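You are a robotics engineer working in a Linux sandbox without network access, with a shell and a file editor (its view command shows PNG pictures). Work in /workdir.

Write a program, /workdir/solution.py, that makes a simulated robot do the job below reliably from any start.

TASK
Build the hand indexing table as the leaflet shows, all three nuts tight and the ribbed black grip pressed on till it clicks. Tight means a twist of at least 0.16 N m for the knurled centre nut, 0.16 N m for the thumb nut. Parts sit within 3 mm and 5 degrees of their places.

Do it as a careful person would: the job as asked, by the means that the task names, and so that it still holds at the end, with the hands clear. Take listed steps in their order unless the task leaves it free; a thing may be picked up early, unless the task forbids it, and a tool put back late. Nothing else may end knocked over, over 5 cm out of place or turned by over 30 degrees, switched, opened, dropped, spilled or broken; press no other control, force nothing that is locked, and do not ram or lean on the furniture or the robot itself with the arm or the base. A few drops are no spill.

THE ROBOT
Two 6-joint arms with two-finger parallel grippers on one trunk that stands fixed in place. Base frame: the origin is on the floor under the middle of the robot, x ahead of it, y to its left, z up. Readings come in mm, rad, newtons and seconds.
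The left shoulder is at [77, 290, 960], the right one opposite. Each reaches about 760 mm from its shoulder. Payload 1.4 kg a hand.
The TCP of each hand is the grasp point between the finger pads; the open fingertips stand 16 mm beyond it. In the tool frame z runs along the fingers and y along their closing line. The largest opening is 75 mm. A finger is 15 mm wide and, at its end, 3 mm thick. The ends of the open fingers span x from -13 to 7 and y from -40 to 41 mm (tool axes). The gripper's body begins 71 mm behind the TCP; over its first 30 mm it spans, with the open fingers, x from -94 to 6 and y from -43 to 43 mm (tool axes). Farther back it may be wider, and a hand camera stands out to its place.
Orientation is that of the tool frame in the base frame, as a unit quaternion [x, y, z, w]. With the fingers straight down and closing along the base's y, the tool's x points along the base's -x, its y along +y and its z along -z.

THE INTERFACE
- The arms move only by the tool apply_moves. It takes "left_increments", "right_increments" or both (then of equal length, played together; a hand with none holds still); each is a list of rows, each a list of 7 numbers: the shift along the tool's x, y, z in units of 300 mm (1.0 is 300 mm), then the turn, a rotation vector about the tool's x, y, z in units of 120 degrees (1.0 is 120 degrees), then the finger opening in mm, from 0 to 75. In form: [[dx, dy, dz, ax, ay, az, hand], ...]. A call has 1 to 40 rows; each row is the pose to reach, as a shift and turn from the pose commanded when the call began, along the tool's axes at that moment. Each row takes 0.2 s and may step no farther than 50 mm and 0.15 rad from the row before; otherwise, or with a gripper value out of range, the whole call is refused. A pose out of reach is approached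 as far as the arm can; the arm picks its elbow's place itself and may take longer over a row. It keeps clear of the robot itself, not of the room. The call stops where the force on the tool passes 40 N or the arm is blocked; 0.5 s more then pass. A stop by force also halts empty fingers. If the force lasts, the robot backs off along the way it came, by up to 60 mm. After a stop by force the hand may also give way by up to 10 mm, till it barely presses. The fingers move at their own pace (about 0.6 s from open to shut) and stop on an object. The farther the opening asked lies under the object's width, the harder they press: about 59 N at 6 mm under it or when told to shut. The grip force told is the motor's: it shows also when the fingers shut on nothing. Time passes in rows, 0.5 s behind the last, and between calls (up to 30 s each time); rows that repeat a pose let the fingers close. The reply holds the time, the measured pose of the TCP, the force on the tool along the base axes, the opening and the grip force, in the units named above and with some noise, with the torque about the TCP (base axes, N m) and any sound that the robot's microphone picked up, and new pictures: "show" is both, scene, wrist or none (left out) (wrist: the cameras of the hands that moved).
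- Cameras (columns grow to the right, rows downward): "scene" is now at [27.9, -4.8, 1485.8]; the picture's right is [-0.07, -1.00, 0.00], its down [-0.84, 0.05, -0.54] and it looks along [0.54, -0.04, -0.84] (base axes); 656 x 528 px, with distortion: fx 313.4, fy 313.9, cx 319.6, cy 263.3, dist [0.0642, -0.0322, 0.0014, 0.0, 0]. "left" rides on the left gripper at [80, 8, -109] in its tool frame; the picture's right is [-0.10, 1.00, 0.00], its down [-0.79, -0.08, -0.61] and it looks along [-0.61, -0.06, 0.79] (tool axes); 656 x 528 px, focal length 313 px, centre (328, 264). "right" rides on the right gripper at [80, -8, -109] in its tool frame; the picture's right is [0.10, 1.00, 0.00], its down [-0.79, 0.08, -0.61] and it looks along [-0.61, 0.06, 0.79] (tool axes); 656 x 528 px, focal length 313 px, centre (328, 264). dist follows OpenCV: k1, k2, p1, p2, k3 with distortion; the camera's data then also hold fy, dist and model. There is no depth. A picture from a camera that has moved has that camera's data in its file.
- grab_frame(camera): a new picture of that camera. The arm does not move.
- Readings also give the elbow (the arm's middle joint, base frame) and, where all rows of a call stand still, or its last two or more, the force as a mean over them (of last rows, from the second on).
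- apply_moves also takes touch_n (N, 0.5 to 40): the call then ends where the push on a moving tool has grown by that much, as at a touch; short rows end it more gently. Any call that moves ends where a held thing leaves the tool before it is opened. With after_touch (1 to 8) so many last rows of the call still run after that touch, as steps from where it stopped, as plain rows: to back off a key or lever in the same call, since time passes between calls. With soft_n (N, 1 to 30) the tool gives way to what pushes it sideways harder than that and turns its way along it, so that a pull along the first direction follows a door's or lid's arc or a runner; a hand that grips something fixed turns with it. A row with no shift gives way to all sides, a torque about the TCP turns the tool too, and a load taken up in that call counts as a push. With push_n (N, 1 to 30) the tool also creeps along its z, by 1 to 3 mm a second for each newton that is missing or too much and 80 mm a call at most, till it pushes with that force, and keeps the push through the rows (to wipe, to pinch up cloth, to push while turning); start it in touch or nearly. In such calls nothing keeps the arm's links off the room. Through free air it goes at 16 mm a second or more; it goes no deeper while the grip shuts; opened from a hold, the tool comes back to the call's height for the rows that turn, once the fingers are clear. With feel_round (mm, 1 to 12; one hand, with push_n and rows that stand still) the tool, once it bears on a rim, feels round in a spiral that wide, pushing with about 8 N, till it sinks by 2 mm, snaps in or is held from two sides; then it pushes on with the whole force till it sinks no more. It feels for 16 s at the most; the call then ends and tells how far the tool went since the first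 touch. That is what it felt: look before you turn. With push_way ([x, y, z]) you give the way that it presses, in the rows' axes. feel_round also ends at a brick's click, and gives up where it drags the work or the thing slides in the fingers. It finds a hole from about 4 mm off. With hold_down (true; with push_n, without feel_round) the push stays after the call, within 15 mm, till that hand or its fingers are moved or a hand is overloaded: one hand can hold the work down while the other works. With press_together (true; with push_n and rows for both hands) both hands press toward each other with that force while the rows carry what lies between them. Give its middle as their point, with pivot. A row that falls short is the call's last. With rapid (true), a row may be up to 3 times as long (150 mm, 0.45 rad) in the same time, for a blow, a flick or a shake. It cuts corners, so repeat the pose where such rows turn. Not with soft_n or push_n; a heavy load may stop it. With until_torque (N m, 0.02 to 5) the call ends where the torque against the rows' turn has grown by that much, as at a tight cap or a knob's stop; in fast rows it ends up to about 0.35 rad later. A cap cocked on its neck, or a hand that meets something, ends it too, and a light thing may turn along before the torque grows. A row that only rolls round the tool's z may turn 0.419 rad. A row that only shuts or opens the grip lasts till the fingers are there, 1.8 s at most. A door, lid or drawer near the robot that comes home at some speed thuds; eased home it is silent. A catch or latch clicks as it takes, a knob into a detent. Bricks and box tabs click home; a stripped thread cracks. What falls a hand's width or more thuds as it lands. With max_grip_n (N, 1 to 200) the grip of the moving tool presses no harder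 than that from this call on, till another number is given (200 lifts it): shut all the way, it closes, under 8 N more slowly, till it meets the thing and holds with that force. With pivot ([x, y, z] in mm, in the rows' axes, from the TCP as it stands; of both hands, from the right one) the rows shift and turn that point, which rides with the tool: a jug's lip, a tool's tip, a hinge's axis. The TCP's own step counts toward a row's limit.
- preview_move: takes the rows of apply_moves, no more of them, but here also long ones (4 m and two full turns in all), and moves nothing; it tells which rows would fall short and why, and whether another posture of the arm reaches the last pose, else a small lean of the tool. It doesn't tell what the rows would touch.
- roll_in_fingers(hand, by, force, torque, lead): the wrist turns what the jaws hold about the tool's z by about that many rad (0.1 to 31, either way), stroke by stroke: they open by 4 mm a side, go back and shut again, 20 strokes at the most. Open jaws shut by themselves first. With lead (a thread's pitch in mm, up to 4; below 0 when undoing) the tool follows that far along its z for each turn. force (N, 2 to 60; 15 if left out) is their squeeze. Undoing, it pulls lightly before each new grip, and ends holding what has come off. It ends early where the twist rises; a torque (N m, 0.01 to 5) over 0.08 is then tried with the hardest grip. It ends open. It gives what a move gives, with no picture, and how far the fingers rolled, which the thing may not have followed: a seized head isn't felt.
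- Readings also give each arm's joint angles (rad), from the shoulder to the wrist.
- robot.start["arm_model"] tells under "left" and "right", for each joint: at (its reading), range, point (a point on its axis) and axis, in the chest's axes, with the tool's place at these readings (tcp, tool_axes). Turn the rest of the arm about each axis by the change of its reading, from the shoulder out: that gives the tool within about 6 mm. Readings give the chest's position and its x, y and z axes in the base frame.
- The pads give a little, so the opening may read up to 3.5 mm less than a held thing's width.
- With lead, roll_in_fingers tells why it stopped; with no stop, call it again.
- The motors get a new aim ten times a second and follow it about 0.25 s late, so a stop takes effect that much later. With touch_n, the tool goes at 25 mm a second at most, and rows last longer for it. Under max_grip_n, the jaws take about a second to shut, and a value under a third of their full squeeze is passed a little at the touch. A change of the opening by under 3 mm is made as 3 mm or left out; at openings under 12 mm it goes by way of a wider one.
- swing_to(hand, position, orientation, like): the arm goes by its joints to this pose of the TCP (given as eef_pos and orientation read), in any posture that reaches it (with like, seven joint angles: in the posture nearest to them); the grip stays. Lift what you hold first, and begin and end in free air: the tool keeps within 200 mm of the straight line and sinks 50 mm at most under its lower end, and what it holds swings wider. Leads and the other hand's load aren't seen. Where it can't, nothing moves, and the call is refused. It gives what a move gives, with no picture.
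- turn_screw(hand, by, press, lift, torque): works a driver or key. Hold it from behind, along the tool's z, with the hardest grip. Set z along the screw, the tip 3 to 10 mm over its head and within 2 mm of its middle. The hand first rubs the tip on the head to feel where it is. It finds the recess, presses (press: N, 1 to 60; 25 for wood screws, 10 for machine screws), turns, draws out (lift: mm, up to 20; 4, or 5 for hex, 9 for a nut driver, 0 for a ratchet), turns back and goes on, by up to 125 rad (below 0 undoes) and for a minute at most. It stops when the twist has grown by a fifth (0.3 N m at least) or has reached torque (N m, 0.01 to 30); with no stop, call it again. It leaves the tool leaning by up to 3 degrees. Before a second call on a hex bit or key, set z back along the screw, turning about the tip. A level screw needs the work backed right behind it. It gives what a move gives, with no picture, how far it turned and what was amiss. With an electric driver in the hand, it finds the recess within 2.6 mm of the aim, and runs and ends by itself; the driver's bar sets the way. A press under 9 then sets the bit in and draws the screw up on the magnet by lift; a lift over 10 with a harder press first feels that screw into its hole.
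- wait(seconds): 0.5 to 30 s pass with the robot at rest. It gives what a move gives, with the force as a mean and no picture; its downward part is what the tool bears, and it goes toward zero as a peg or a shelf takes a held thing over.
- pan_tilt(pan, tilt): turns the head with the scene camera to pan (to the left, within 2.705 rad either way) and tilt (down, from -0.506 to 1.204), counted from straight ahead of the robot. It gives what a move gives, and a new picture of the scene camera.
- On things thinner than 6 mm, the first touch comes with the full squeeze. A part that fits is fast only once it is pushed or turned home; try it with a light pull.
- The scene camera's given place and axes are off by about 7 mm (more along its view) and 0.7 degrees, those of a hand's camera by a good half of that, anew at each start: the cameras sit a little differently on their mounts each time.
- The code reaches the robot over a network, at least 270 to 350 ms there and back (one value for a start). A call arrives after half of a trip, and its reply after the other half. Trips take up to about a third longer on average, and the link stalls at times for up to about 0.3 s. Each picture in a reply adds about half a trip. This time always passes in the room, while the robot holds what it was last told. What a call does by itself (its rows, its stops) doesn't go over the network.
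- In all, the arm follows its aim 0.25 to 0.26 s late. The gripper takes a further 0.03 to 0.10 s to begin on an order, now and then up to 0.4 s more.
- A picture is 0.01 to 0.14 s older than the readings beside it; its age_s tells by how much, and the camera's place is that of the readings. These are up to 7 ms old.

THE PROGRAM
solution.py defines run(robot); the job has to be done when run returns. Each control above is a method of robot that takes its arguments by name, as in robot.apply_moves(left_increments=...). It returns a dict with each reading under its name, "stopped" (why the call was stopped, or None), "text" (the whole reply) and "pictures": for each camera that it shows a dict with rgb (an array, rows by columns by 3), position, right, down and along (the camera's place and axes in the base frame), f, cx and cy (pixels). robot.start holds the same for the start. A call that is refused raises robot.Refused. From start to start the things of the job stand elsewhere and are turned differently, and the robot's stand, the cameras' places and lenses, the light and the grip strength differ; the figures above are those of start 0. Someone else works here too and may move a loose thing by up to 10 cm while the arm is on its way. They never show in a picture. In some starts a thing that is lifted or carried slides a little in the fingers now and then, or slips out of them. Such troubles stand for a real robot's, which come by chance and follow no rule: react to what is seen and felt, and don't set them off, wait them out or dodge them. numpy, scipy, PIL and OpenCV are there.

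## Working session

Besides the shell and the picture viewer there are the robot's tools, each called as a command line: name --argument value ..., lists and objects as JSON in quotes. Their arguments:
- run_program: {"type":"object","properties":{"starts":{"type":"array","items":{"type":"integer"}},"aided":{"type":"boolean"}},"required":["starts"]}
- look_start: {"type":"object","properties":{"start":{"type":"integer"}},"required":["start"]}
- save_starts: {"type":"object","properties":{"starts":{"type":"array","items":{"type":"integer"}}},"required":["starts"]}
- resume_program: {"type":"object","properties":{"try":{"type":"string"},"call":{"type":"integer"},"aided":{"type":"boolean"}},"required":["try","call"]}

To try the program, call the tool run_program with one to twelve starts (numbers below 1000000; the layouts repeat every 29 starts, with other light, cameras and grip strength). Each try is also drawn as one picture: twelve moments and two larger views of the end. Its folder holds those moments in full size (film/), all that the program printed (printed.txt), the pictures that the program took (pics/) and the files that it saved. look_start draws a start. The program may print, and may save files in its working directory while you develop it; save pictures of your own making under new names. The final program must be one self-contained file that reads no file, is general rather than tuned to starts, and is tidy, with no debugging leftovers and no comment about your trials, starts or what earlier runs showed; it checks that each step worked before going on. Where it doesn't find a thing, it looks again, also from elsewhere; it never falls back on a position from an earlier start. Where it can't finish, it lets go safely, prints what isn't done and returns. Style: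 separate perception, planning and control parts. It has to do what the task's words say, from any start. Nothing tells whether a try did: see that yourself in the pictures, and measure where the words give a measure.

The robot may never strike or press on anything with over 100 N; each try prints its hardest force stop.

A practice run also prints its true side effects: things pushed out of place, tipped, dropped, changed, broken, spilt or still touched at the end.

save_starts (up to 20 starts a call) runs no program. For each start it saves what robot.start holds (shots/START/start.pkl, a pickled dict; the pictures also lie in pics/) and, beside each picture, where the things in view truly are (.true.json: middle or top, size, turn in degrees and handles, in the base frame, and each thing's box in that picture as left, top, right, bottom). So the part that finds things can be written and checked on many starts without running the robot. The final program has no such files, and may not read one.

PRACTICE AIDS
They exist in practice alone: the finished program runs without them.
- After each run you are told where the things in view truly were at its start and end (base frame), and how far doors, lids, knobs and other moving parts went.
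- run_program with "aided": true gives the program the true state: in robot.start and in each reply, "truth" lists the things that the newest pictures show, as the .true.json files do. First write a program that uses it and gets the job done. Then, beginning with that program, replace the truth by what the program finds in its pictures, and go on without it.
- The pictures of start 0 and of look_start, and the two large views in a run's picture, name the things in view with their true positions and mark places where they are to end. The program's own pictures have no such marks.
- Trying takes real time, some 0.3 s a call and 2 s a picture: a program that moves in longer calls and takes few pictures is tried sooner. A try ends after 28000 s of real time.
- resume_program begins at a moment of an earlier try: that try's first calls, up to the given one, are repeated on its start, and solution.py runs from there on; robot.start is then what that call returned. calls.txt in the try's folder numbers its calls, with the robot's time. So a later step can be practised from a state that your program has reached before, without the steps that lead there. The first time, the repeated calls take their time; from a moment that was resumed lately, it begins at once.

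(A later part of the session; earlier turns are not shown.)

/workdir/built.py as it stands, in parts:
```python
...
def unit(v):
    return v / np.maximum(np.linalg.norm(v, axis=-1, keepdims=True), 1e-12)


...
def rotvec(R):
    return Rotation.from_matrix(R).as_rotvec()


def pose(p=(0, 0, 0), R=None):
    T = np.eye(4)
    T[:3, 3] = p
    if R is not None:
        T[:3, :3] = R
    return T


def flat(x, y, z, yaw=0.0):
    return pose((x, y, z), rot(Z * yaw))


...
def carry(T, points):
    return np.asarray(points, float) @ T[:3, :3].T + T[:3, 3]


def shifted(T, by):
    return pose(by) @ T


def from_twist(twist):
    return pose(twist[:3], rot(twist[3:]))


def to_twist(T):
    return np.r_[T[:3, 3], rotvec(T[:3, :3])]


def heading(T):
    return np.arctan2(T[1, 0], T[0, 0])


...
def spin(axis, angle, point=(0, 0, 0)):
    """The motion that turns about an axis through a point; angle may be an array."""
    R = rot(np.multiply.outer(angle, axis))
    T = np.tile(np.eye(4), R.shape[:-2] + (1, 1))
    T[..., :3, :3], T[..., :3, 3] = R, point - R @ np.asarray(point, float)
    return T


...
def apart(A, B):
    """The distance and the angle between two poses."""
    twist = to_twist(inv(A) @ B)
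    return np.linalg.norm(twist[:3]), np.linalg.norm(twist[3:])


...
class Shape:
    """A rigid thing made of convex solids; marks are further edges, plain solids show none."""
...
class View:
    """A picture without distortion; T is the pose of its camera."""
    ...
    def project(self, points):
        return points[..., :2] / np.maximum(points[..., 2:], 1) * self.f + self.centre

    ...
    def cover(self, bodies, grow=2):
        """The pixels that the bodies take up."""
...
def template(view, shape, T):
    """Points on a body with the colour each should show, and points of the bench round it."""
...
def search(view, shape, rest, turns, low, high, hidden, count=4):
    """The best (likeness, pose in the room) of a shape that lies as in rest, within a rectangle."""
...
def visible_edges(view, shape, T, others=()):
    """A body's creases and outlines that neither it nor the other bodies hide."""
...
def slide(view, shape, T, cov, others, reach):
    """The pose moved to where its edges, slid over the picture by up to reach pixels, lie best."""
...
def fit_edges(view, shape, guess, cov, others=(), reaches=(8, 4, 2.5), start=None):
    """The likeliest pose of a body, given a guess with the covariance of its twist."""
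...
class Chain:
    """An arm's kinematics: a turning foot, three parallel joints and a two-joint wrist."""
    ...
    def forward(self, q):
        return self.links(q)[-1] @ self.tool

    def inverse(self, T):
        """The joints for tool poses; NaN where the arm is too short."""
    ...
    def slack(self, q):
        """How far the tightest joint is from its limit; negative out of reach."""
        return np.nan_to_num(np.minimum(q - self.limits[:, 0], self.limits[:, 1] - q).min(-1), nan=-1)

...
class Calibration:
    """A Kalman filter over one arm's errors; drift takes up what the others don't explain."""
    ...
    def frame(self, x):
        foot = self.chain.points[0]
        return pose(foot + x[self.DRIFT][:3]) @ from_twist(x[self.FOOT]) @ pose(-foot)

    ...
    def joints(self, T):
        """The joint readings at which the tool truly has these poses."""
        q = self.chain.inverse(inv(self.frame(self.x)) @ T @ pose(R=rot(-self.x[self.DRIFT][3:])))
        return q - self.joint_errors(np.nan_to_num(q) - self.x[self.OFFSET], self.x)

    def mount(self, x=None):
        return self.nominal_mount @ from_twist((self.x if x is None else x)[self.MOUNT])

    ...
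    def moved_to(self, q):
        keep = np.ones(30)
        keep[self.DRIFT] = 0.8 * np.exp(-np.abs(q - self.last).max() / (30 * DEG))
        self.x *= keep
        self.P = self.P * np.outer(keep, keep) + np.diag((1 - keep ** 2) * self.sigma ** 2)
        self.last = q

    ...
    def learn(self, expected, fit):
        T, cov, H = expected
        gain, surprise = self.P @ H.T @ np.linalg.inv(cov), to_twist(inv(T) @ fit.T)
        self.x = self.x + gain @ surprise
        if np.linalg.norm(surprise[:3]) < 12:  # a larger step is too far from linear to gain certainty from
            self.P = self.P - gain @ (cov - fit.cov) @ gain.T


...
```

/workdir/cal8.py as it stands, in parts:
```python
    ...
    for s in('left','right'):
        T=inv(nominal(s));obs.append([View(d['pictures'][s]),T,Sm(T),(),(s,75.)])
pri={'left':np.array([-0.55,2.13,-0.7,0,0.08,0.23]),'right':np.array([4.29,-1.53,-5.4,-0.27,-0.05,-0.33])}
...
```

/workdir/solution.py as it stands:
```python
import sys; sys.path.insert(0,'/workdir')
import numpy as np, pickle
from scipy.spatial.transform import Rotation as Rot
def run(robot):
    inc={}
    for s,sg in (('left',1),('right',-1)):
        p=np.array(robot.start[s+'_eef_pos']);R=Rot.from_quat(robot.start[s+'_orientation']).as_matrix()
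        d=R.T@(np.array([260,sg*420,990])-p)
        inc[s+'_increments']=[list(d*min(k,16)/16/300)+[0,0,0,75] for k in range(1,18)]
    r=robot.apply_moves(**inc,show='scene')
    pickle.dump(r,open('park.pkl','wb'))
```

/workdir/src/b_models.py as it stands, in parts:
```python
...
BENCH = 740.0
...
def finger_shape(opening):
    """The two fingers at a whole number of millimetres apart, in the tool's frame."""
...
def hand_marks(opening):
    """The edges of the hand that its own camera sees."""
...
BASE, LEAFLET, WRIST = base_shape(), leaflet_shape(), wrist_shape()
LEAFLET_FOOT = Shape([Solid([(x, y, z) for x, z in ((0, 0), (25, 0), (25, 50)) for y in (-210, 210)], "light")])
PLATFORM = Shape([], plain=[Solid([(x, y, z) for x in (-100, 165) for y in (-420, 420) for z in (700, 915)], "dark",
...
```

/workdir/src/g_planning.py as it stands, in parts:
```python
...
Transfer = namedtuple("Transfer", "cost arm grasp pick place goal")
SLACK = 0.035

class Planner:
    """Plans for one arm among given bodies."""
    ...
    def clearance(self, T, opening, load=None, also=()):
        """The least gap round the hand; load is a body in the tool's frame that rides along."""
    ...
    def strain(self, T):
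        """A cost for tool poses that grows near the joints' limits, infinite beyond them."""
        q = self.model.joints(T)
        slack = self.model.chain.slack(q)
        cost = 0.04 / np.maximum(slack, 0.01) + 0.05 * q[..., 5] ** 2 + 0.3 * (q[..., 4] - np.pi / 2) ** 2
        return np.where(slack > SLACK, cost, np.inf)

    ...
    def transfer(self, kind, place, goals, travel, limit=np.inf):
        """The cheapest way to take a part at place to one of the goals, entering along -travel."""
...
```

```bash
cd /workdir; export OMP_NUM_THREADS=1 OPENBLAS_NUM_THREADS=1; cat > src/f_world.py <<'E'


# ======================================================================================
# Perception III: what lies where on the bench, kept up to date from all three cameras
# ======================================================================================

WORK_AREA = np.array([170, -560]), np.array([850, 620])


def spread(R, shift, turn):
    """The covariance of a body's twist, from deviations along and about its parent's axes."""
    both = np.kron(np.eye(2), R)
    return both.T @ np.diag(np.r_[np.broadcast_to(shift, 3), np.broadcast_to(turn, 3) * DEG] ** 2) @ both


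def model_noise(T, share):
    """What a small error in a body's size does to its pose before the camera."""
    toward = np.r_[inv(T)[:3, 3] * share, 0, 0, 0]
    return np.outer(toward, toward) + spread(np.eye(3), 0.1, 0.08)


def level(T, rest):
    """The pose nearest to T in which a body lies as in rest."""
    return flat(*(T @ inv(rest))[:2, 3], 0, heading(T @ inv(rest))) @ rest


@dataclass(eq=False)
class Part:
    kind: Kind
    T: np.ndarray = None  # None while its place isn't known
    rest: np.ndarray = None  # how it lies, as a pose in the room without place and heading
    in_holder: bool = False
    fitted: bool = False

    @property
    def shape(self):
        return self.kind.holder[1] if self.in_holder else self.kind.shape


class World:
    def __init__(self):
        self.base = self.leaflet = None
        self.parts = [Part(kind) for kind in STEPS for _ in kind.seats]
        self.clutter = []

    def bodies(self, but=None):
        """All known bodies in the room; of the part left out, its holder stays."""
        known = [(BASE, self.base), (LEAFLET, self.leaflet)] + self.clutter
        known += [(part.shape, part.T) for part in self.parts if part is not but]
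        if but is not None and but.in_holder:
            known.append((but.kind.holder[0], but.T))
        return [(shape, T) for shape, T in known if T is not None]

    def find_fixtures(self, view, hands):
        """Finds the base and the leaflet in a picture of the whole bench."""
        camera, on_bench = inv(view.T), pose(BENCH * Z)
        hidden = view.cover([(shape, camera @ T) for shape, T in hands])
        found = search(view, BASE, on_bench, (-0.4, 0.4), *WORK_AREA, hidden, 1)
        if not found or found[0][0] < 0.55:
            return False
        fit = locate(view, BASE, camera @ found[0][1], spread(np.eye(3), [8, 8, 0.1], [0.1, 0.1, 5]), reach=4)
        base = level(view.T @ fit.T, on_bench)
        found = search(view, LEAFLET_FOOT, on_bench, (-0.4, 0.4), base[:2, 3] + [60, -350], base[:2, 3] + [450, 350],
                       hidden | view.cover([(BASE, fit.T)]), 1)
        if not found or fit.support < 0.25:
            return False
        fit = locate(view, LEAFLET, camera @ found[0][1], spread(np.eye(3), [8, 15, 0.1], [0.1, 0.1, 3]), reach=6)
        self.base, self.leaflet = base, level(view.T @ fit.T, on_bench)
        return True

    def survey(self, view, hands):
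        """Looks over the whole bench for the parts whose place isn't known, largest first."""
        camera = inv(view.T)
        for part in sorted(self.parts, key=lambda part: -np.prod(np.ptp(part.kind.shape.corners, axis=0))):
            if part.T is not None:
                continue
            hidden = view.cover([(shape, camera @ T) for shape, T in self.bodies() + hands], 1)
            kind = part.kind
            part.in_holder = kind.holder is not None
            part.rest = pose(BENCH * Z) @ (pose(kind.holder[2] * Z) if part.in_holder else kind.rests[0])
            found = search(view, part.shape, part.rest, (-0.9, 0.9) if part.in_holder else kind.yaws, *WORK_AREA,
                           hidden, 1)
            if found and found[0][0] > 0.4:
                part.T = found[0][1]


class Eye:
    """One picture from a hand's camera, and what it tells about the arm and the things in it."""

    def __init__(self, arm, picture, world):
        self.arm, self.model, self.world, self.q = arm, arm.model, world, arm.q
        self.view = View(picture)
        self.model.moved_to(self.q)

    @property
    def camera(self):
        self.view.T = self.model.camera(self.q)
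        return self.view.T

    def hand(self):
        tool = inv(self.model.mount())
        return [(finger_shape(round(self.arm.width)), tool), (PALM, tool)]

    def others(self, part=None, load=True):
        """All that may hide a part, or the base when there is none, in the camera's frame."""
        camera, arm = inv(self.camera), self.arm
        bodies = [(shape, camera @ T) for shape, T in self.world.bodies(part) if part or shape is not BASE]
        if arm.load and load:
            bodies.append((arm.load.part.kind.shape, inv(self.model.mount()) @ arm.load.T))
        return self.hand() + bodies

    def see_hand(self):
        """Corrects the camera's mount by the hand's own edges."""
        marks = hand_marks(round(self.arm.width))
        expected = self.model.expect(lambda x: inv(self.model.mount(x)), spread(np.eye(3), [0.4, 0.4, 0.7], 0.15))
        T, cov, _ = expected
        starts = [None] + [slide(self.view, marks, shifted(T, Z * z), cov, (), 24) for z in (-8, -4, 0, 4, 8)]
        fit = max((fit_edges(self.view, marks, T, cov, start=start) for start in starts), key=lambda fit: fit.support)
        if fit.support > 0.35:
            self.model.learn(expected, fit)
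        return fit.support > 0.35

    def expect(self, T, shift=0, turn=0, share=0.001):
        noise = model_noise(inv(self.camera) @ T, share) + spread(T[:3, :3], shift, turn)
        return self.model.expect(lambda x: inv(self.model.camera(self.q, x)) @ T, noise)

    def see_base(self):
        """Corrects the arm's model by the base; tells whether it was seen well."""
        base, others = self.world.base, self.others()
        expected = self.expect(base)
        T, cov, _ = expected
        fits = [locate(self.view, BASE, T, cov, others)]
        if np.trace(cov[:3, :3]) > 4 ** 2:
            found = search(self.view, BASE, pose(BENCH * Z), heading(base) + np.array([-0.15, 0.15]),
                           base[:2, 3] - 90, base[:2, 3] + 70, self.view.cover(self.hand()), 1)
            fits += [fit_edges(self.view, BASE, T, cov, self.hand(), (20, 12, 6, 3.5, 2.5), inv(self.camera) @ rough)
                     for _, rough in found]
        fit = max(fits, key=lambda fit: fit.support)
        if fit.support > 0.35 and fit.count > 120:
            self.model.learn(expected, fit)
            return True
        return False

    def likeness(self, shape, T, others):
        return likeness(self.view, *template(self.view, shape, T), self.view.cover(others))

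    def see_part(self, part, radius):
        """Finds a loose part within a radius of where it was; tells whether it did."""
        kind, others = part.kind, self.others(part)
        others = [body for body in others if not (part.in_holder and body[0] is kind.holder[0])]
        centre, best = part.T[:2, 3], (0, None, None)
        yaws = heading(part.T) + np.array([-0.7, 0.7]) if part.in_holder else kind.yaws
        found = search(self.view, part.shape, part.rest, yaws, centre - radius, centre + radius,
                       self.view.cover(others), 2)
        for rough in [part.T] + [T for score, T in found if score > 0.35]:
            for turn in (0, np.pi / 2) if kind is SHELL else (0,):
                expected = self.expect(spin(Z, turn, rough[:3, 3]) @ rough, [5, 5, 0.2], [0.3, 0.3, 15], 0.006)
                fit = locate(self.view, part.shape, *expected[:2], others)
                if fit.count > 40 and fit.support > 0.3:
                    quality = fit.support * self.likeness(part.shape, fit.T, others)
                    best = max(best, (quality, expected, fit), key=lambda entry: entry[0])
        quality, expected, fit = best
        if quality < 0.2:
            return False
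        self.model.learn(expected, fit)
        part.T = level(self.camera @ fit.T, part.rest)
        return True

    def see_load(self):
        """Measures how the held part sits in the fingers; tells whether it was seen there."""
        load, camera = self.arm.load, inv(self.model.mount())
        shape, T, others = load.part.kind.shape, camera @ load.T, self.others(load.part, False)
        fits = [locate(self.view, shape, T, spread(load.T[:3, :3], shift, turn), others)
                for shift, turn in (([1, 0.5, 1], [0.7, 1.2, 0.7]), ([4, 0.7, 4], [2, 8, 2]))]
        fit = fits[fits[1].support > fits[0].support + 0.05]
        if fit.support > 0.3:
            load.T = inv(camera) @ fit.T
        return fit.support > 0.3

    def see_seated(self, part, goal):
        """The pose in which a part is seen near its seat, or None."""
        T, cov, _ = self.expect(goal, 2, 3, 0.004)
        fit = locate(self.view, part.kind.shape, T, cov, self.others(part))
        return self.camera @ fit.T if fit.support > 0.3 and fit.count > 30 else None
E
python3 - <<'E'
s=open('/workdir/src/b_models.py').read()
s=s.replace('LEAFLET_FOOT =','PALM = Shape([], plain=WRIST.solids[:2])\nLEAFLET_FOOT =')
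open('/workdir/src/b_models.py','w').write(s)
E
cat >> src/g_planning.py <<'E'

    def free(self, q_from, q_to, opening, load, margin):
        """Whether the hand keeps the margin on the joints' straight way."""
        count = 2 + int(np.abs(q_to - q_from) @ JOINT_LEVERS / 14)
        tools = self.model.tool(np.linspace(q_from, q_to, count)[1:-1]) if count > 2 else []
        return all(self.clearance(T, opening, load) > margin for T in tools)

    def raised(self, q, height):
        """The joints with the hand lifted by about height, and drawn in where reach demands it."""
        T = self.model.tool(q)
        inward = unit((self.model.chain.points[0] - T[:3, 3]) * [1, 1, 0])
        for share in (0, 0.3, 0.6, 1):
            higher = self.model.joints(shifted(T, height * (Z + share * inward)))
            if self.model.chain.slack(higher) > 0:
                return higher
        return q - np.array([0, height / 450, 0, 0, 0, 0])

    def route(self, q_from, q_to, opening, load=None, margin=10):
        """Joint waypoints of the lowest free way between two postures, or None."""
        ends = [self.clearance(self.model.tool(q), opening, load) for q in (q_from, q_to)]
        for first, second in sorted(((a, b) for a in LIFTS for b in LIFTS), key=sum):
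            a, b = self.raised(q_from, first) if first else q_from, self.raised(q_to, second) if second else q_to
            near_from, near_to = (min(margin, end - 1.5) for end in ends)
            middle = min(margin, near_from if not first else margin, near_to if not second else margin)
            if (self.free(a, b, opening, load, middle) and self.free(q_from, a, opening, load, near_from)
                    and self.free(b, q_to, opening, load, near_to)):
                return [a] * bool(first) + [b] * bool(second) + [q_to]
        return None

    def outlook(self, target, distance, yaw, lean):
        """The tool pose whose camera looks at a point; yaw and lean count from the arm's own plane."""
        outward = target - self.model.chain.points[0]
        azimuth = np.arctan2(outward[1], outward[0])
        R = rot(Z * azimuth) @ rot(-Y * lean * DEG) @ rot(Z * yaw * DEG) @ np.diag([-1.0, 1, -1])
        return pose(target - R @ (self.model.mount()[:3, 3] + distance * unit(np.array([-0.3, 0, 0.95]))), R)
E
sed -i 's/^SLACK = 0.035/SLACK = 0.035\nJOINT_LEVERS = np.array([550, 550, 420, 260, 200, 110])  # mm that the hand may move for a rad of each joint\nLIFTS = (0, 35, 70, 120, 180)/' src/g_planning.py
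cat > src/h_control.py <<'E'


# ======================================================================================
# Control I: moving one arm. Its joints are soft and stick, so rows lead the way they go.
# ======================================================================================

ROW_UNITS = np.r_[np.full(3, 300.0), np.full(3, 120 * DEG)]
FRICTION = np.array([0.13, 0.42, 0.38, 0.24, 0.22, 0.25]) * DEG  # how far each joint trails its aim
DITHER = np.array([0.3, 1.0, 1.0, 0.6, 0.5, 0.7]) * DEG


class Trouble(Exception):
    """A step didn't go as planned; the message says what was seen or felt."""


@dataclass
class Load:
    part: Part
    T: np.ndarray  # the part's pose in the tool's frame
    width: float


class Arm:
    def __init__(self, robot, side):
        start = robot.start
        self.robot, self.side, self.load = robot, side, None
        self.chain = Chain(start["arm_model"][side], pose(start["chest position"], np.transpose(start["chest axes"])))
        self.read(start)
        self.model = Calibration(self.chain, inv(self.reading) @ View(start["pictures"][side]).T)
        self.command, self.opening = self.reading, min(75.0, self.width)

    def read(self, reply):
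        self.reply = reply
        turn = Rotation.from_quat(reply[f"{self.side}_orientation"]).as_matrix()
        self.reading = pose(reply[f"{self.side}_eef_pos"], turn)
        self.q = self.chain.inverse(self.reading)
        self.width = reply[f"{self.side}_gripper_width"]

    @property
    def T(self):
        return self.model.tool(self.q)

    def bodies(self):
        return [(finger_shape(round(self.width)), self.T), (WRIST, self.T)]

    def play(self, path, opening=None, **options):
        """Runs rows of joints; opening is one value or one for each row."""
        if not np.isfinite(path).all():
            raise Trouble(f"the {self.side} arm doesn't reach that far")
        openings = np.broadcast_to(self.opening if opening is None else opening, len(path))
        targets = self.chain.forward(np.clip(path, *self.chain.limits.T))
        for first in range(0, len(path), 40):
            chunk = slice(first, first + 40)
            rows = [[*(to_twist(inv(self.command) @ T) / ROW_UNITS).tolist(), float(width)]
                    for T, width in zip(targets[chunk], openings[chunk])]
            self.read(self.robot.apply_moves(**{f"{self.side}_increments": rows}, **options))
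            self.command, self.opening = targets[chunk][-1], openings[chunk][-1]
            short = [key for key in self.reply if key.startswith(f"{self.side} hand")]
            if self.reply["stopped"] or short:
                self.command = self.reading
                raise Trouble(f"the {self.side} arm stopped: {self.reply['stopped'] or short[0]}")

    def lead(self, path):
        """The rows that make the joints follow a path in spite of their friction."""
        path = np.vstack([self.q, path])
        stuck, rows = np.zeros(6), []
        for before, q in zip(path, path[1:]):
            stuck = np.clip(stuck + 3 * (q - before), -FRICTION, FRICTION)
            rows.append(q + stuck)
        return np.array(rows)

    def glide(self, waypoints, opening=None, step=32):
        """Goes through joint waypoints, easing in and out."""
        points = np.vstack([self.q] + list(waypoints))
        lengths = np.r_[0, np.cumsum((np.abs(np.diff(points, axis=0)) * JOINT_LEVERS).max(1) + 1e-6)]
        fine = np.array([np.interp(np.linspace(0, lengths[-1], 60), lengths, joint) for joint in points.T]).T
        tools = self.chain.forward(fine)
        steps = [max(d / step, a / 0.1) for d, a in (apart(A, B) for A, B in zip(tools, tools[1:]))]
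        effort = np.r_[0, np.cumsum(steps) + 1e-9 * np.arange(1, 60)]
        count = int(effort[-1]) + 3
        speed = np.minimum(1, np.minimum(np.arange(count) + 0.5, count - 0.5 - np.arange(count)) / 2)
        marks = np.cumsum(speed) / speed.sum() * effort[-1]
        self.play(self.lead(np.array([np.interp(marks, effort, joint) for joint in fine.T]).T), opening)

    def straight(self, T, step):
        """Joints along the straight line from here to a tool pose."""
        here = self.T
        turn, count = rotvec(here[:3, :3].T @ T[:3, :3]), int(np.ceil(max(np.divide(apart(here, T), (step, 0.05)))))
        shares = np.linspace(0, 1, max(count, 1) + 1)[1:]
        return self.model.joints(np.array([pose((1 - s) * here[:3, 3] + s * T[:3, 3], here[:3, :3] @ rot(turn * s))
                                           for s in shares]))

    def line(self, T, step=10, opening=None, **options):
        self.play(self.lead(self.straight(T, step)), opening, **options)

    def settle(self, T, opening=None):
        """Goes to a near pose and shakes the friction out; what is left is the command's own error."""
        q = self.model.joints(T)
        swings = np.repeat([1, -0.8, 0.62, -0.46, 0.32, -0.2, 0], 2)[:-1]
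        self.play(np.vstack([self.straight(T, 12), q + swings[:, None] * DITHER]), opening)
        self.command = self.reading

    def fingers(self, opening, **options):
        self.play(self.chain.inverse(self.command)[None], opening, **options)

    def picture(self):
        self.read(self.robot.grab_frame(camera=self.side))
        return self.reply["pictures"][self.side]
E
cat > src/i_skills.py <<'E'


# ======================================================================================
# Control II: the skills of the job, each checked by sight or touch
# ======================================================================================

class Fitter:
    def __init__(self, robot):
        self.robot, self.world = robot, World()
        self.arms = [Arm(robot, side) for side in ("left", "right")]

    def planner(self, arm, part=None):
        others = [body for other in self.arms if other is not arm for body in other.bodies()]
        return Planner(arm, self.world.bodies(part) + others)

    def look(self, arm):
        eye = Eye(arm, arm.picture(), self.world)
        eye.base_seen = eye.see_base()
        return eye

    def travel(self, arm, T, opening=None):
        load = arm.load and (arm.load.part.kind.shape, arm.load.T)
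        target = arm.model.joints(T)
        width = arm.width if opening is None else max(opening, arm.width)
        route = np.isfinite(target).all() and self.planner(arm).route(arm.q, target, width, load)
        if not route:
            raise Trouble(f"no free way for the {arm.side} arm")
        arm.glide(route, opening)

    @staticmethod
    def park_pose(arm):
        foot = arm.chain.points[0]
        return pose([foot[0] + 200, 1.45 * foot[1], 1000], np.diag([-1.0, 1, -1]))

    def park(self, arm):
        if apart(arm.T, self.park_pose(arm))[0] > 50:
            self.travel(arm, self.park_pose(arm))

    def overview(self):
        view = View(self.robot.pan_tilt(pan=0.05, tilt=1.0)["pictures"]["scene"])
        return view, [body for arm in self.arms for body in arm.bodies()]

    def get_ready(self):
        for arm in self.arms:
            Eye(arm, self.robot.start["pictures"][arm.side], self.world).see_hand()
            arm.glide([arm.model.joints(self.park_pose(arm))], 75)
        view, hands = self.overview()
        if not self.world.find_fixtures(view, hands):
            raise Trouble("the base and the leaflet weren't found")
        self.world.survey(view, hands)
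        for arm in self.arms:
            self.calibrate(arm)
            self.park(arm)

    def calibrate(self, arm):
        """Looks at the base from several sides."""
        target, good = carry(self.world.base, [-15, 0, 15]), 0
        for yaw, distance in ((0, 270), (0, 230), (60, 230), (25, 210), (-60, 230), (-25, 210), (0, 200), (40, 250)):
            planner = self.planner(arm)
            views = [planner.outlook(target, distance, yaw, lean) for lean in range(5 + 15 * (good % 2), 50, 5)]
            views = [T for T in views if np.isfinite(planner.strain(T)) and planner.clearance(T, 75) > 8]
            if views and good < 5:
                self.travel(arm, views[0], 75)
                eye = self.look(arm)
                eye.see_hand()
                good += eye.base_seen
        if good < 3:
            raise Trouble(f"the {arm.side} camera doesn't make out the base")

    def plan(self, part, seats, arms):
        kind, best = part.kind, None
        goals = np.vstack([self.world.base @ seat @ kind.alike for seat in seats])
        for arm in arms:
            planner = Planner(arm, self.world.bodies(part))
            best = planner.transfer(kind, part.T, goals, -kind.way * (kind.entry + 5),
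                                    best.cost if best else np.inf) or best
        if best is None:
            raise Trouble(f"no way to take the {kind.name}")
        return best

    def pick(self, part, seats):
        plan = self.plan(part, seats, self.arms)
        arm = plan.arm
        for other in self.arms:
            if other is not arm:
                self.park(other)
        for _ in range(3):
            self.travel(arm, shifted(plan.pick.T, 70 * plan.pick.back), 75)
            eye = self.look(arm)
            if not (eye.see_part(part, 30) or eye.see_part(part, 140)):
                raise Trouble(f"the {part.kind.name} isn't where it was")
            before, plan = plan, self.plan(part, seats, [arm])
            if np.all(np.less(apart(before.pick.T, plan.pick.T), (15, 0.3))):
                break
        hold = inv(part.T) @ plan.pick.T
        arm.settle(shifted(plan.pick.T, 28 * plan.pick.back), plan.pick.opening)
        before = part.T
        if not self.look(arm).see_part(part, 12) or apart(before, part.T)[0] > 6:
            raise Trouble(f"the {part.kind.name} has moved")
        if part.kind.yaws == (0, 0):
            part.T = pose(part.T[:3, 3], before[:3, :3])
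        target = part.T @ hold
        arm.line(target, 6)
        for _ in range(2):
            if apart(arm.T, target)[0] > 1.5:
                arm.line(target)
        at = inv(arm.T) @ part.T
        arm.fingers(0, max_grip_n=45)
        if abs(arm.width + 1 - plan.grasp.width) > 3.5:
            raise Trouble(f"the fingers closed to {arm.width} mm on the {part.kind.name}")
        off = to_twist(at @ hold) * [1, 0, 1, 0, 1, 0]
        arm.load = Load(part, from_twist(off) @ inv(hold), arm.width)
        if part.in_holder:
            self.world.clutter.append((part.kind.holder[0], part.T))
        part.T, part.in_holder = None, False
        arm.line(shifted(arm.T, 25 * Z), 6)
        return plan

    def present(self, plan):
        """Brings the held part to just before its seat's entry; returns the tool's pose when seated."""
        arm, kind = plan.arm, plan.arm.load.part.kind
        entry = -kind.way * (kind.entry + 4)
        self.travel(arm, shifted(plan.place.T, entry + 25 * plan.place.back))
        for _ in range(3):
            if not self.look(arm).see_load():
                raise Trouble(f"the {kind.name} isn't seen in the fingers")
            seated = plan.goal @ inv(arm.load.T)
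            if apart(arm.T, shifted(seated, entry))[0] < 1.2:
                break
            arm.settle(shifted(seated, entry))
        return seated
E
cat > dbg.py <<'E'


# ---------------- development only ----------------
import pickle as _pk, time as _tm, os as _os
np.set_printoptions(suppress=True,precision=2,linewidth=200)
_LOG=open('log.txt','a');_FITS=[];_N=[0];_REP=[]
def log(*a):
    print(f'[{_N[0]}]',*a,file=_LOG,flush=True)
_name={id(BASE):'base',id(LEAFLET):'leaflet'}
for _k in STEPS:
    _name[id(_k.shape)]=_k.name
    if _k.holder: _name[id(_k.holder[1])]=_k.name+'+'
def _draw(view,items,size=420):
    pts=[view.project(carry(T,visible_edges(view,s,T,o)[:,:3])) for s,T,o in items]
    al=np.vstack(pts)
    if len(al): c=(al.max(0)+al.min(0))/2;r=int(np.ptp(al,axis=0).max()/2+25)
    else: c=view.centre;r=328
    k=size/(2*r);M=np.array([[-k,0,size/2+k*c[0]],[0,-k,size/2+k*c[1]]])
    im=cv2.warpAffine((255*(view.rgb[:,:,::-1]/255)**.8).astype(np.uint8),M,(size,size),flags=cv2.INTER_CUBIC)
    for p,col in zip(pts,[(255,0,255),(255,255,0),(0,0,255),(255,0,0)]*5):
        for q in p@M[:,:2].T+M[:,2]: cv2.circle(im,tuple((q*16).astype(int).tolist()),11,col,-1,cv2.LINE_AA,4)
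    return im
_locate=locate;_seen=[]
def locate(view,shape,guess,cov,others=(),reach=12):
    f=_locate(view,shape,guess,cov,others,reach);_seen.append((f,shape,guess,others));return f
def _wrap_eye(name):
    orig=getattr(Eye,name)
    def w(self,*a,**k):
        _seen.clear();t=_tm.process_time();before=self.camera.copy();r=orig(self,*a,**k)
        if _seen:
            f,sh,g,o=max(_seen,key=lambda e:e[0].support*(e[0].count>30))
            if f.count:
                log(name,self.arm.side,_name.get(id(sh)),'ok' if r is not None and r is not False else 'NO','sup',np.array([e[0].support for e in _seen]),'n',f.count,'d',to_twist(inv(g)@f.T)*[1,1,1,57,57,57],'cam moved',(self.camera-before)[:3,3],'%.1fs'%(_tm.process_time()-t))
                im=_draw(self.view,[(sh,f.T,o)]);cv2.putText(im,f'{_N[0]} {name[4:]} {f.support:.2f}',(3,14),0,.5,(0,0,255),1);cv2.imwrite(f'o{_N[0]:04d}_{name[4:]}.jpg',im)
                _FITS.append(dict(n=_N[0],what=name,side=self.arm.side,name=_name.get(id(sh)),T=f.T,support=f.support,cam=self.camera,q=self.q,width=self.arm.width,mount=self.model.mount(),ok=r is not None and r is not False))
        return r
    setattr(Eye,name,w)
for _n in [n for n in dir(Eye) if n.startswith('see_')]: _wrap_eye(_n)
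class _Spy:
    def __init__(s,r): s.r=r;s.start=r.start;s.Refused=r.Refused
    def __getattr__(s,n):
        f=getattr(s.r,n)
        def w(**k):
            rep=f(**k)
            if n!='preview_move': _N[0]+=1
            _REP.append((n,k,{a:(b if a!='pictures' else {c:{x:y for x,y in p.items() if x!='rgb'} for c,p in b.items()}) for a,b in rep.items()}))
            odd={a:b for a,b in rep.items() if b is not None and not a.startswith(('left_','right_','chest','head','left joints','right joints')) and a not in('text','time','pictures')}
            if odd: log(n,odd)
            return rep
        return w
def snapshot(F,tag,*more):
    r=F.robot;F.robot=None
    for a in F.arms: a.robot=None
    class P(_pk.Pickler):
        def persistent_id(s,o):
            if isinstance(o,Kind): return ('k',o.name)
            if isinstance(o,Shape):
                for k in STEPS:
                    if k.holder and o is k.holder[0]: return ('h',k.name)
            if isinstance(o,type) and o.__name__ in globals() and o.__module__==Arm.__module__: return ('c',o.__name__)
    P(open(f'snap{_N[0]}.pkl','wb')).dump((F,_N[0],more));log('snapshot',tag)
    F.robot=r
    for a in F.arms: a.robot=r
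def restore(path,robot):
    class U(_pk.Unpickler):
        def persistent_load(s,p):
            if p[0]=='c': return globals()[p[1]]
            k=[k for k in STEPS if k.name==p[1]][0];return k if p[0]=='k' else k.holder[0]
    F,_N[0],more=U(open(path,'rb')).load();F.robot=robot
    for a in F.arms: a.robot=robot
    return (F,*more)
def finish():
    _pk.dump((_FITS,_REP),open('dbg.pkl','wb'))
E
cat > mk.sh <<'E'
#!/bin/bash
cd /workdir; cat src/*.py dbg.py $1 > solution.py; python3 -m py_compile solution.py && echo built
E
chmod +x mk.sh
cat > x1.py <<'E'
def state(arm,seated,tag):
    log(tag,'pos',(arm.T-seated)[:3,3],'tilt',rotvec(arm.T[:3,:3]@seated[:3,:3].T)/DEG,'F',arm.reply[arm.side+'_wrist_force'],'w',arm.width)
def run(robot):
    robot=_Spy(robot)
    try:
        F=Fitter(robot);F.get_ready();W=F.world
        log('base',W.base[:3,3],heading(W.base)/DEG,[(p.kind.name,None if p.T is None else p.T[:2,3].round()) for p in W.parts])
        for a in F.arms: log(a.side,a.model.x.reshape(5,6)*[[1,1,1,57,57,57],[57]*6,[57]*6,[1,1,1,57,57,57],[1,1,1,57,57,57]])
        snapshot(F,'ready')
        part=W.parts[0];plan=F.pick(part,part.kind.seats);arm=plan.arm
        seated=F.present(plan);state(arm,seated,'presented');snapshot(F,'presented',plan,seated)
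        for z in (76,73,70,68,66,64,60):
            arm.line(shifted(seated,z*Z),2);state(arm,seated,z)
        F.look(arm).see_load()
    except Exception:
        import traceback;print(traceback.format_exc()[-700:])
    finish()
E
./mk.sh x1.py
```

```text
built
```

run_program --starts '[17]'

```text
start 17: the program ran to its end; ended at 25 s after 5 calls; force stops 0; side effects: none; picture: runs/007_start17/film.png
truly, at the start (base frame, mm): thrust bearing middle [449.0, 108.0, 748.0], turned 26.0 degrees; worm wheel middle [307.0, 206.0, 755.0], turned -14.0 degrees; slotted face plate middle [436.0, 309.0, 753.0], turned -122.0 degrees; worm shaft middle [505.0, -152.0, 760.0], turned -15.0 degrees; half shell middle [428.0, -123.0, 748.0], turned -119.0 degrees; saddle clamp middle [306.0, -306.0, 748.0], turned 19.0 degrees; half shell middle [225.0, 30.0, 748.0], turned -153.0 degrees; saddle clamp middle [439.0, -290.0, 748.0], turned -49.0 degrees; thumb nut middle [299.0, 23.0, 747.0], turned -62.0 degrees; thumb nut middle [240.0, -60.0, 747.0], turned -111.0 degrees; knurled centre nut middle [365.0, 98.0, 747.0], turned 123.0 degrees; ribbed hand grip middle [541.0, -263.0, 764.0], turned -93.0 degrees; worm holder middle [508.0, -143.0, 751.0], turned -108.0 degrees; knob holder middle [540.0, -264.0, 744.0], turned -93.0 degrees; sample gear middle [355.0, -438.0, 749.0], turned -90.0 degrees; hand table leaflet middle [667.0, 112.0, 873.0], turned -92.0 degrees
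truly, at the end (base frame, mm): thrust bearing middle [449.0, 108.0, 748.0], turned 26.0 degrees; worm wheel middle [307.0, 206.0, 755.0], turned -14.0 degrees; worm shaft middle [505.0, -152.0, 760.0], turned -15.0 degrees; half shell middle [428.0, -123.0, 748.0], turned -119.0 degrees; saddle clamp middle [306.0, -306.0, 748.0], turned 19.0 degrees; half shell middle [225.0, 30.0, 748.0], turned -153.0 degrees; saddle clamp middle [439.0, -290.0, 748.0], turned -49.0 degrees; thumb nut middle [299.0, 23.0, 747.0], turned -62.0 degrees; thumb nut middle [240.0, -60.0, 747.0], turned -111.0 degrees; knurled centre nut middle [365.0, 98.0, 747.0], turned 123.0 degrees; ribbed hand grip middle [541.0, -263.0, 764.0], turned -93.0 degrees; worm holder middle [508.0, -143.0, 751.0], turned -108.0 degrees; sample gear middle [355.0, -438.0, 749.0], turned -90.0 degrees; hand table leaflet middle [667.0, 112.0, 873.0], turned -92.0 degrees; brown sample mailer left inner wall middle [350.0, -537.0, 741.0], turned to 0.0 degrees (shut 90.0, open 0.0); brown sample mailer left wall top middle [350.0, -570.0, 741.0], turned to 0.0 degrees (shut 90.0, open 0.0)
truly, parts that move: brown sample mailer left inner wall turns from 90 (shut) to 0 (open) degrees: 0 at the start, 0 to 0 on the way, 0 at the end; brown sample mailer left wall top turns from 90 (shut) to 0 (open) degrees: 0 at the start, 0 to 0 on the way, 0 at the end; brown sample mailer left outer wall turns from 90 (shut) to 0 (open) degrees: -0 at the start, -0 to -0 on the way, -0 at the end; brown sample mailer left front ear turns from 90 (shut) to 0 (open) degrees: -0 at the start, -0 to -0 on the way, -0 at the end
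ady();W=F.world
                    ~~~~~~~~~~~^^
  File "solution.py", line 1249, in get_ready
    self.calibrate(arm)
    ~~~~~~~~~~~~~~^^^^^
  File "solution.py", line 1261, in calibrate
    eye = self.look(arm)
  File "solution.py", line 1214, in look
    eye = Eye(arm, arm.picture(), self.world)
                   ~~~~~~~~~~~^^
  File "solution.py", line 1196, in picture
    self.read(self.robot.grab_frame(camera=self.side))
    ~~~~~~~~~^^^^^^^^^^^^^^^^^^^^^^^^^^^^^^^^^^^^^^^^^
  File "solution.py", line 1123, in read
    turn = Rotation.from_quat(reply[f"{self.side}_orientation"]).as_matrix()
                              ~~~~~^^^^^^^^^^^^^^^^^^^^^^^^^^^^
KeyError: 'left_orientation'
```

```bash
cd /workdir; ls; wc -l src/*.py dbg.py x1.py; cat mk.sh
```

```text
__pycache__
base.pkl
base2.pkl
built.py
cal1.py
cal2.py
cal3.py
cal4.py
cal5.py
cal6.py
cal7.py
cal8.py
dbg.py
dev.py
exp1.py
explib.py
fitdev.py
fr.py
hand.pkl
kin.py
layouts.pkl
mk.sh
pics
runs
shots
solution.py
src
start0
t1.py
t2.py
t3.py
t4.py
t5.py
t6.py
t7.py
util.py
v.py
x1.py
  193 src/a_geometry.py
  141 src/b_models.py
  249 src/c_vision.py
   70 src/d_parts.py
  126 src/e_arm_model.py
  184 src/f_world.py
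  126 src/g_planning.py
  108 src/h_control.py
  131 src/i_skills.py
   73 dbg.py
   17 x1.py
 1418 total
#!/bin/bash
cd /workdir; cat src/*.py dbg.py $1 > solution.py; python3 -m py_compile solution.py && echo built
```

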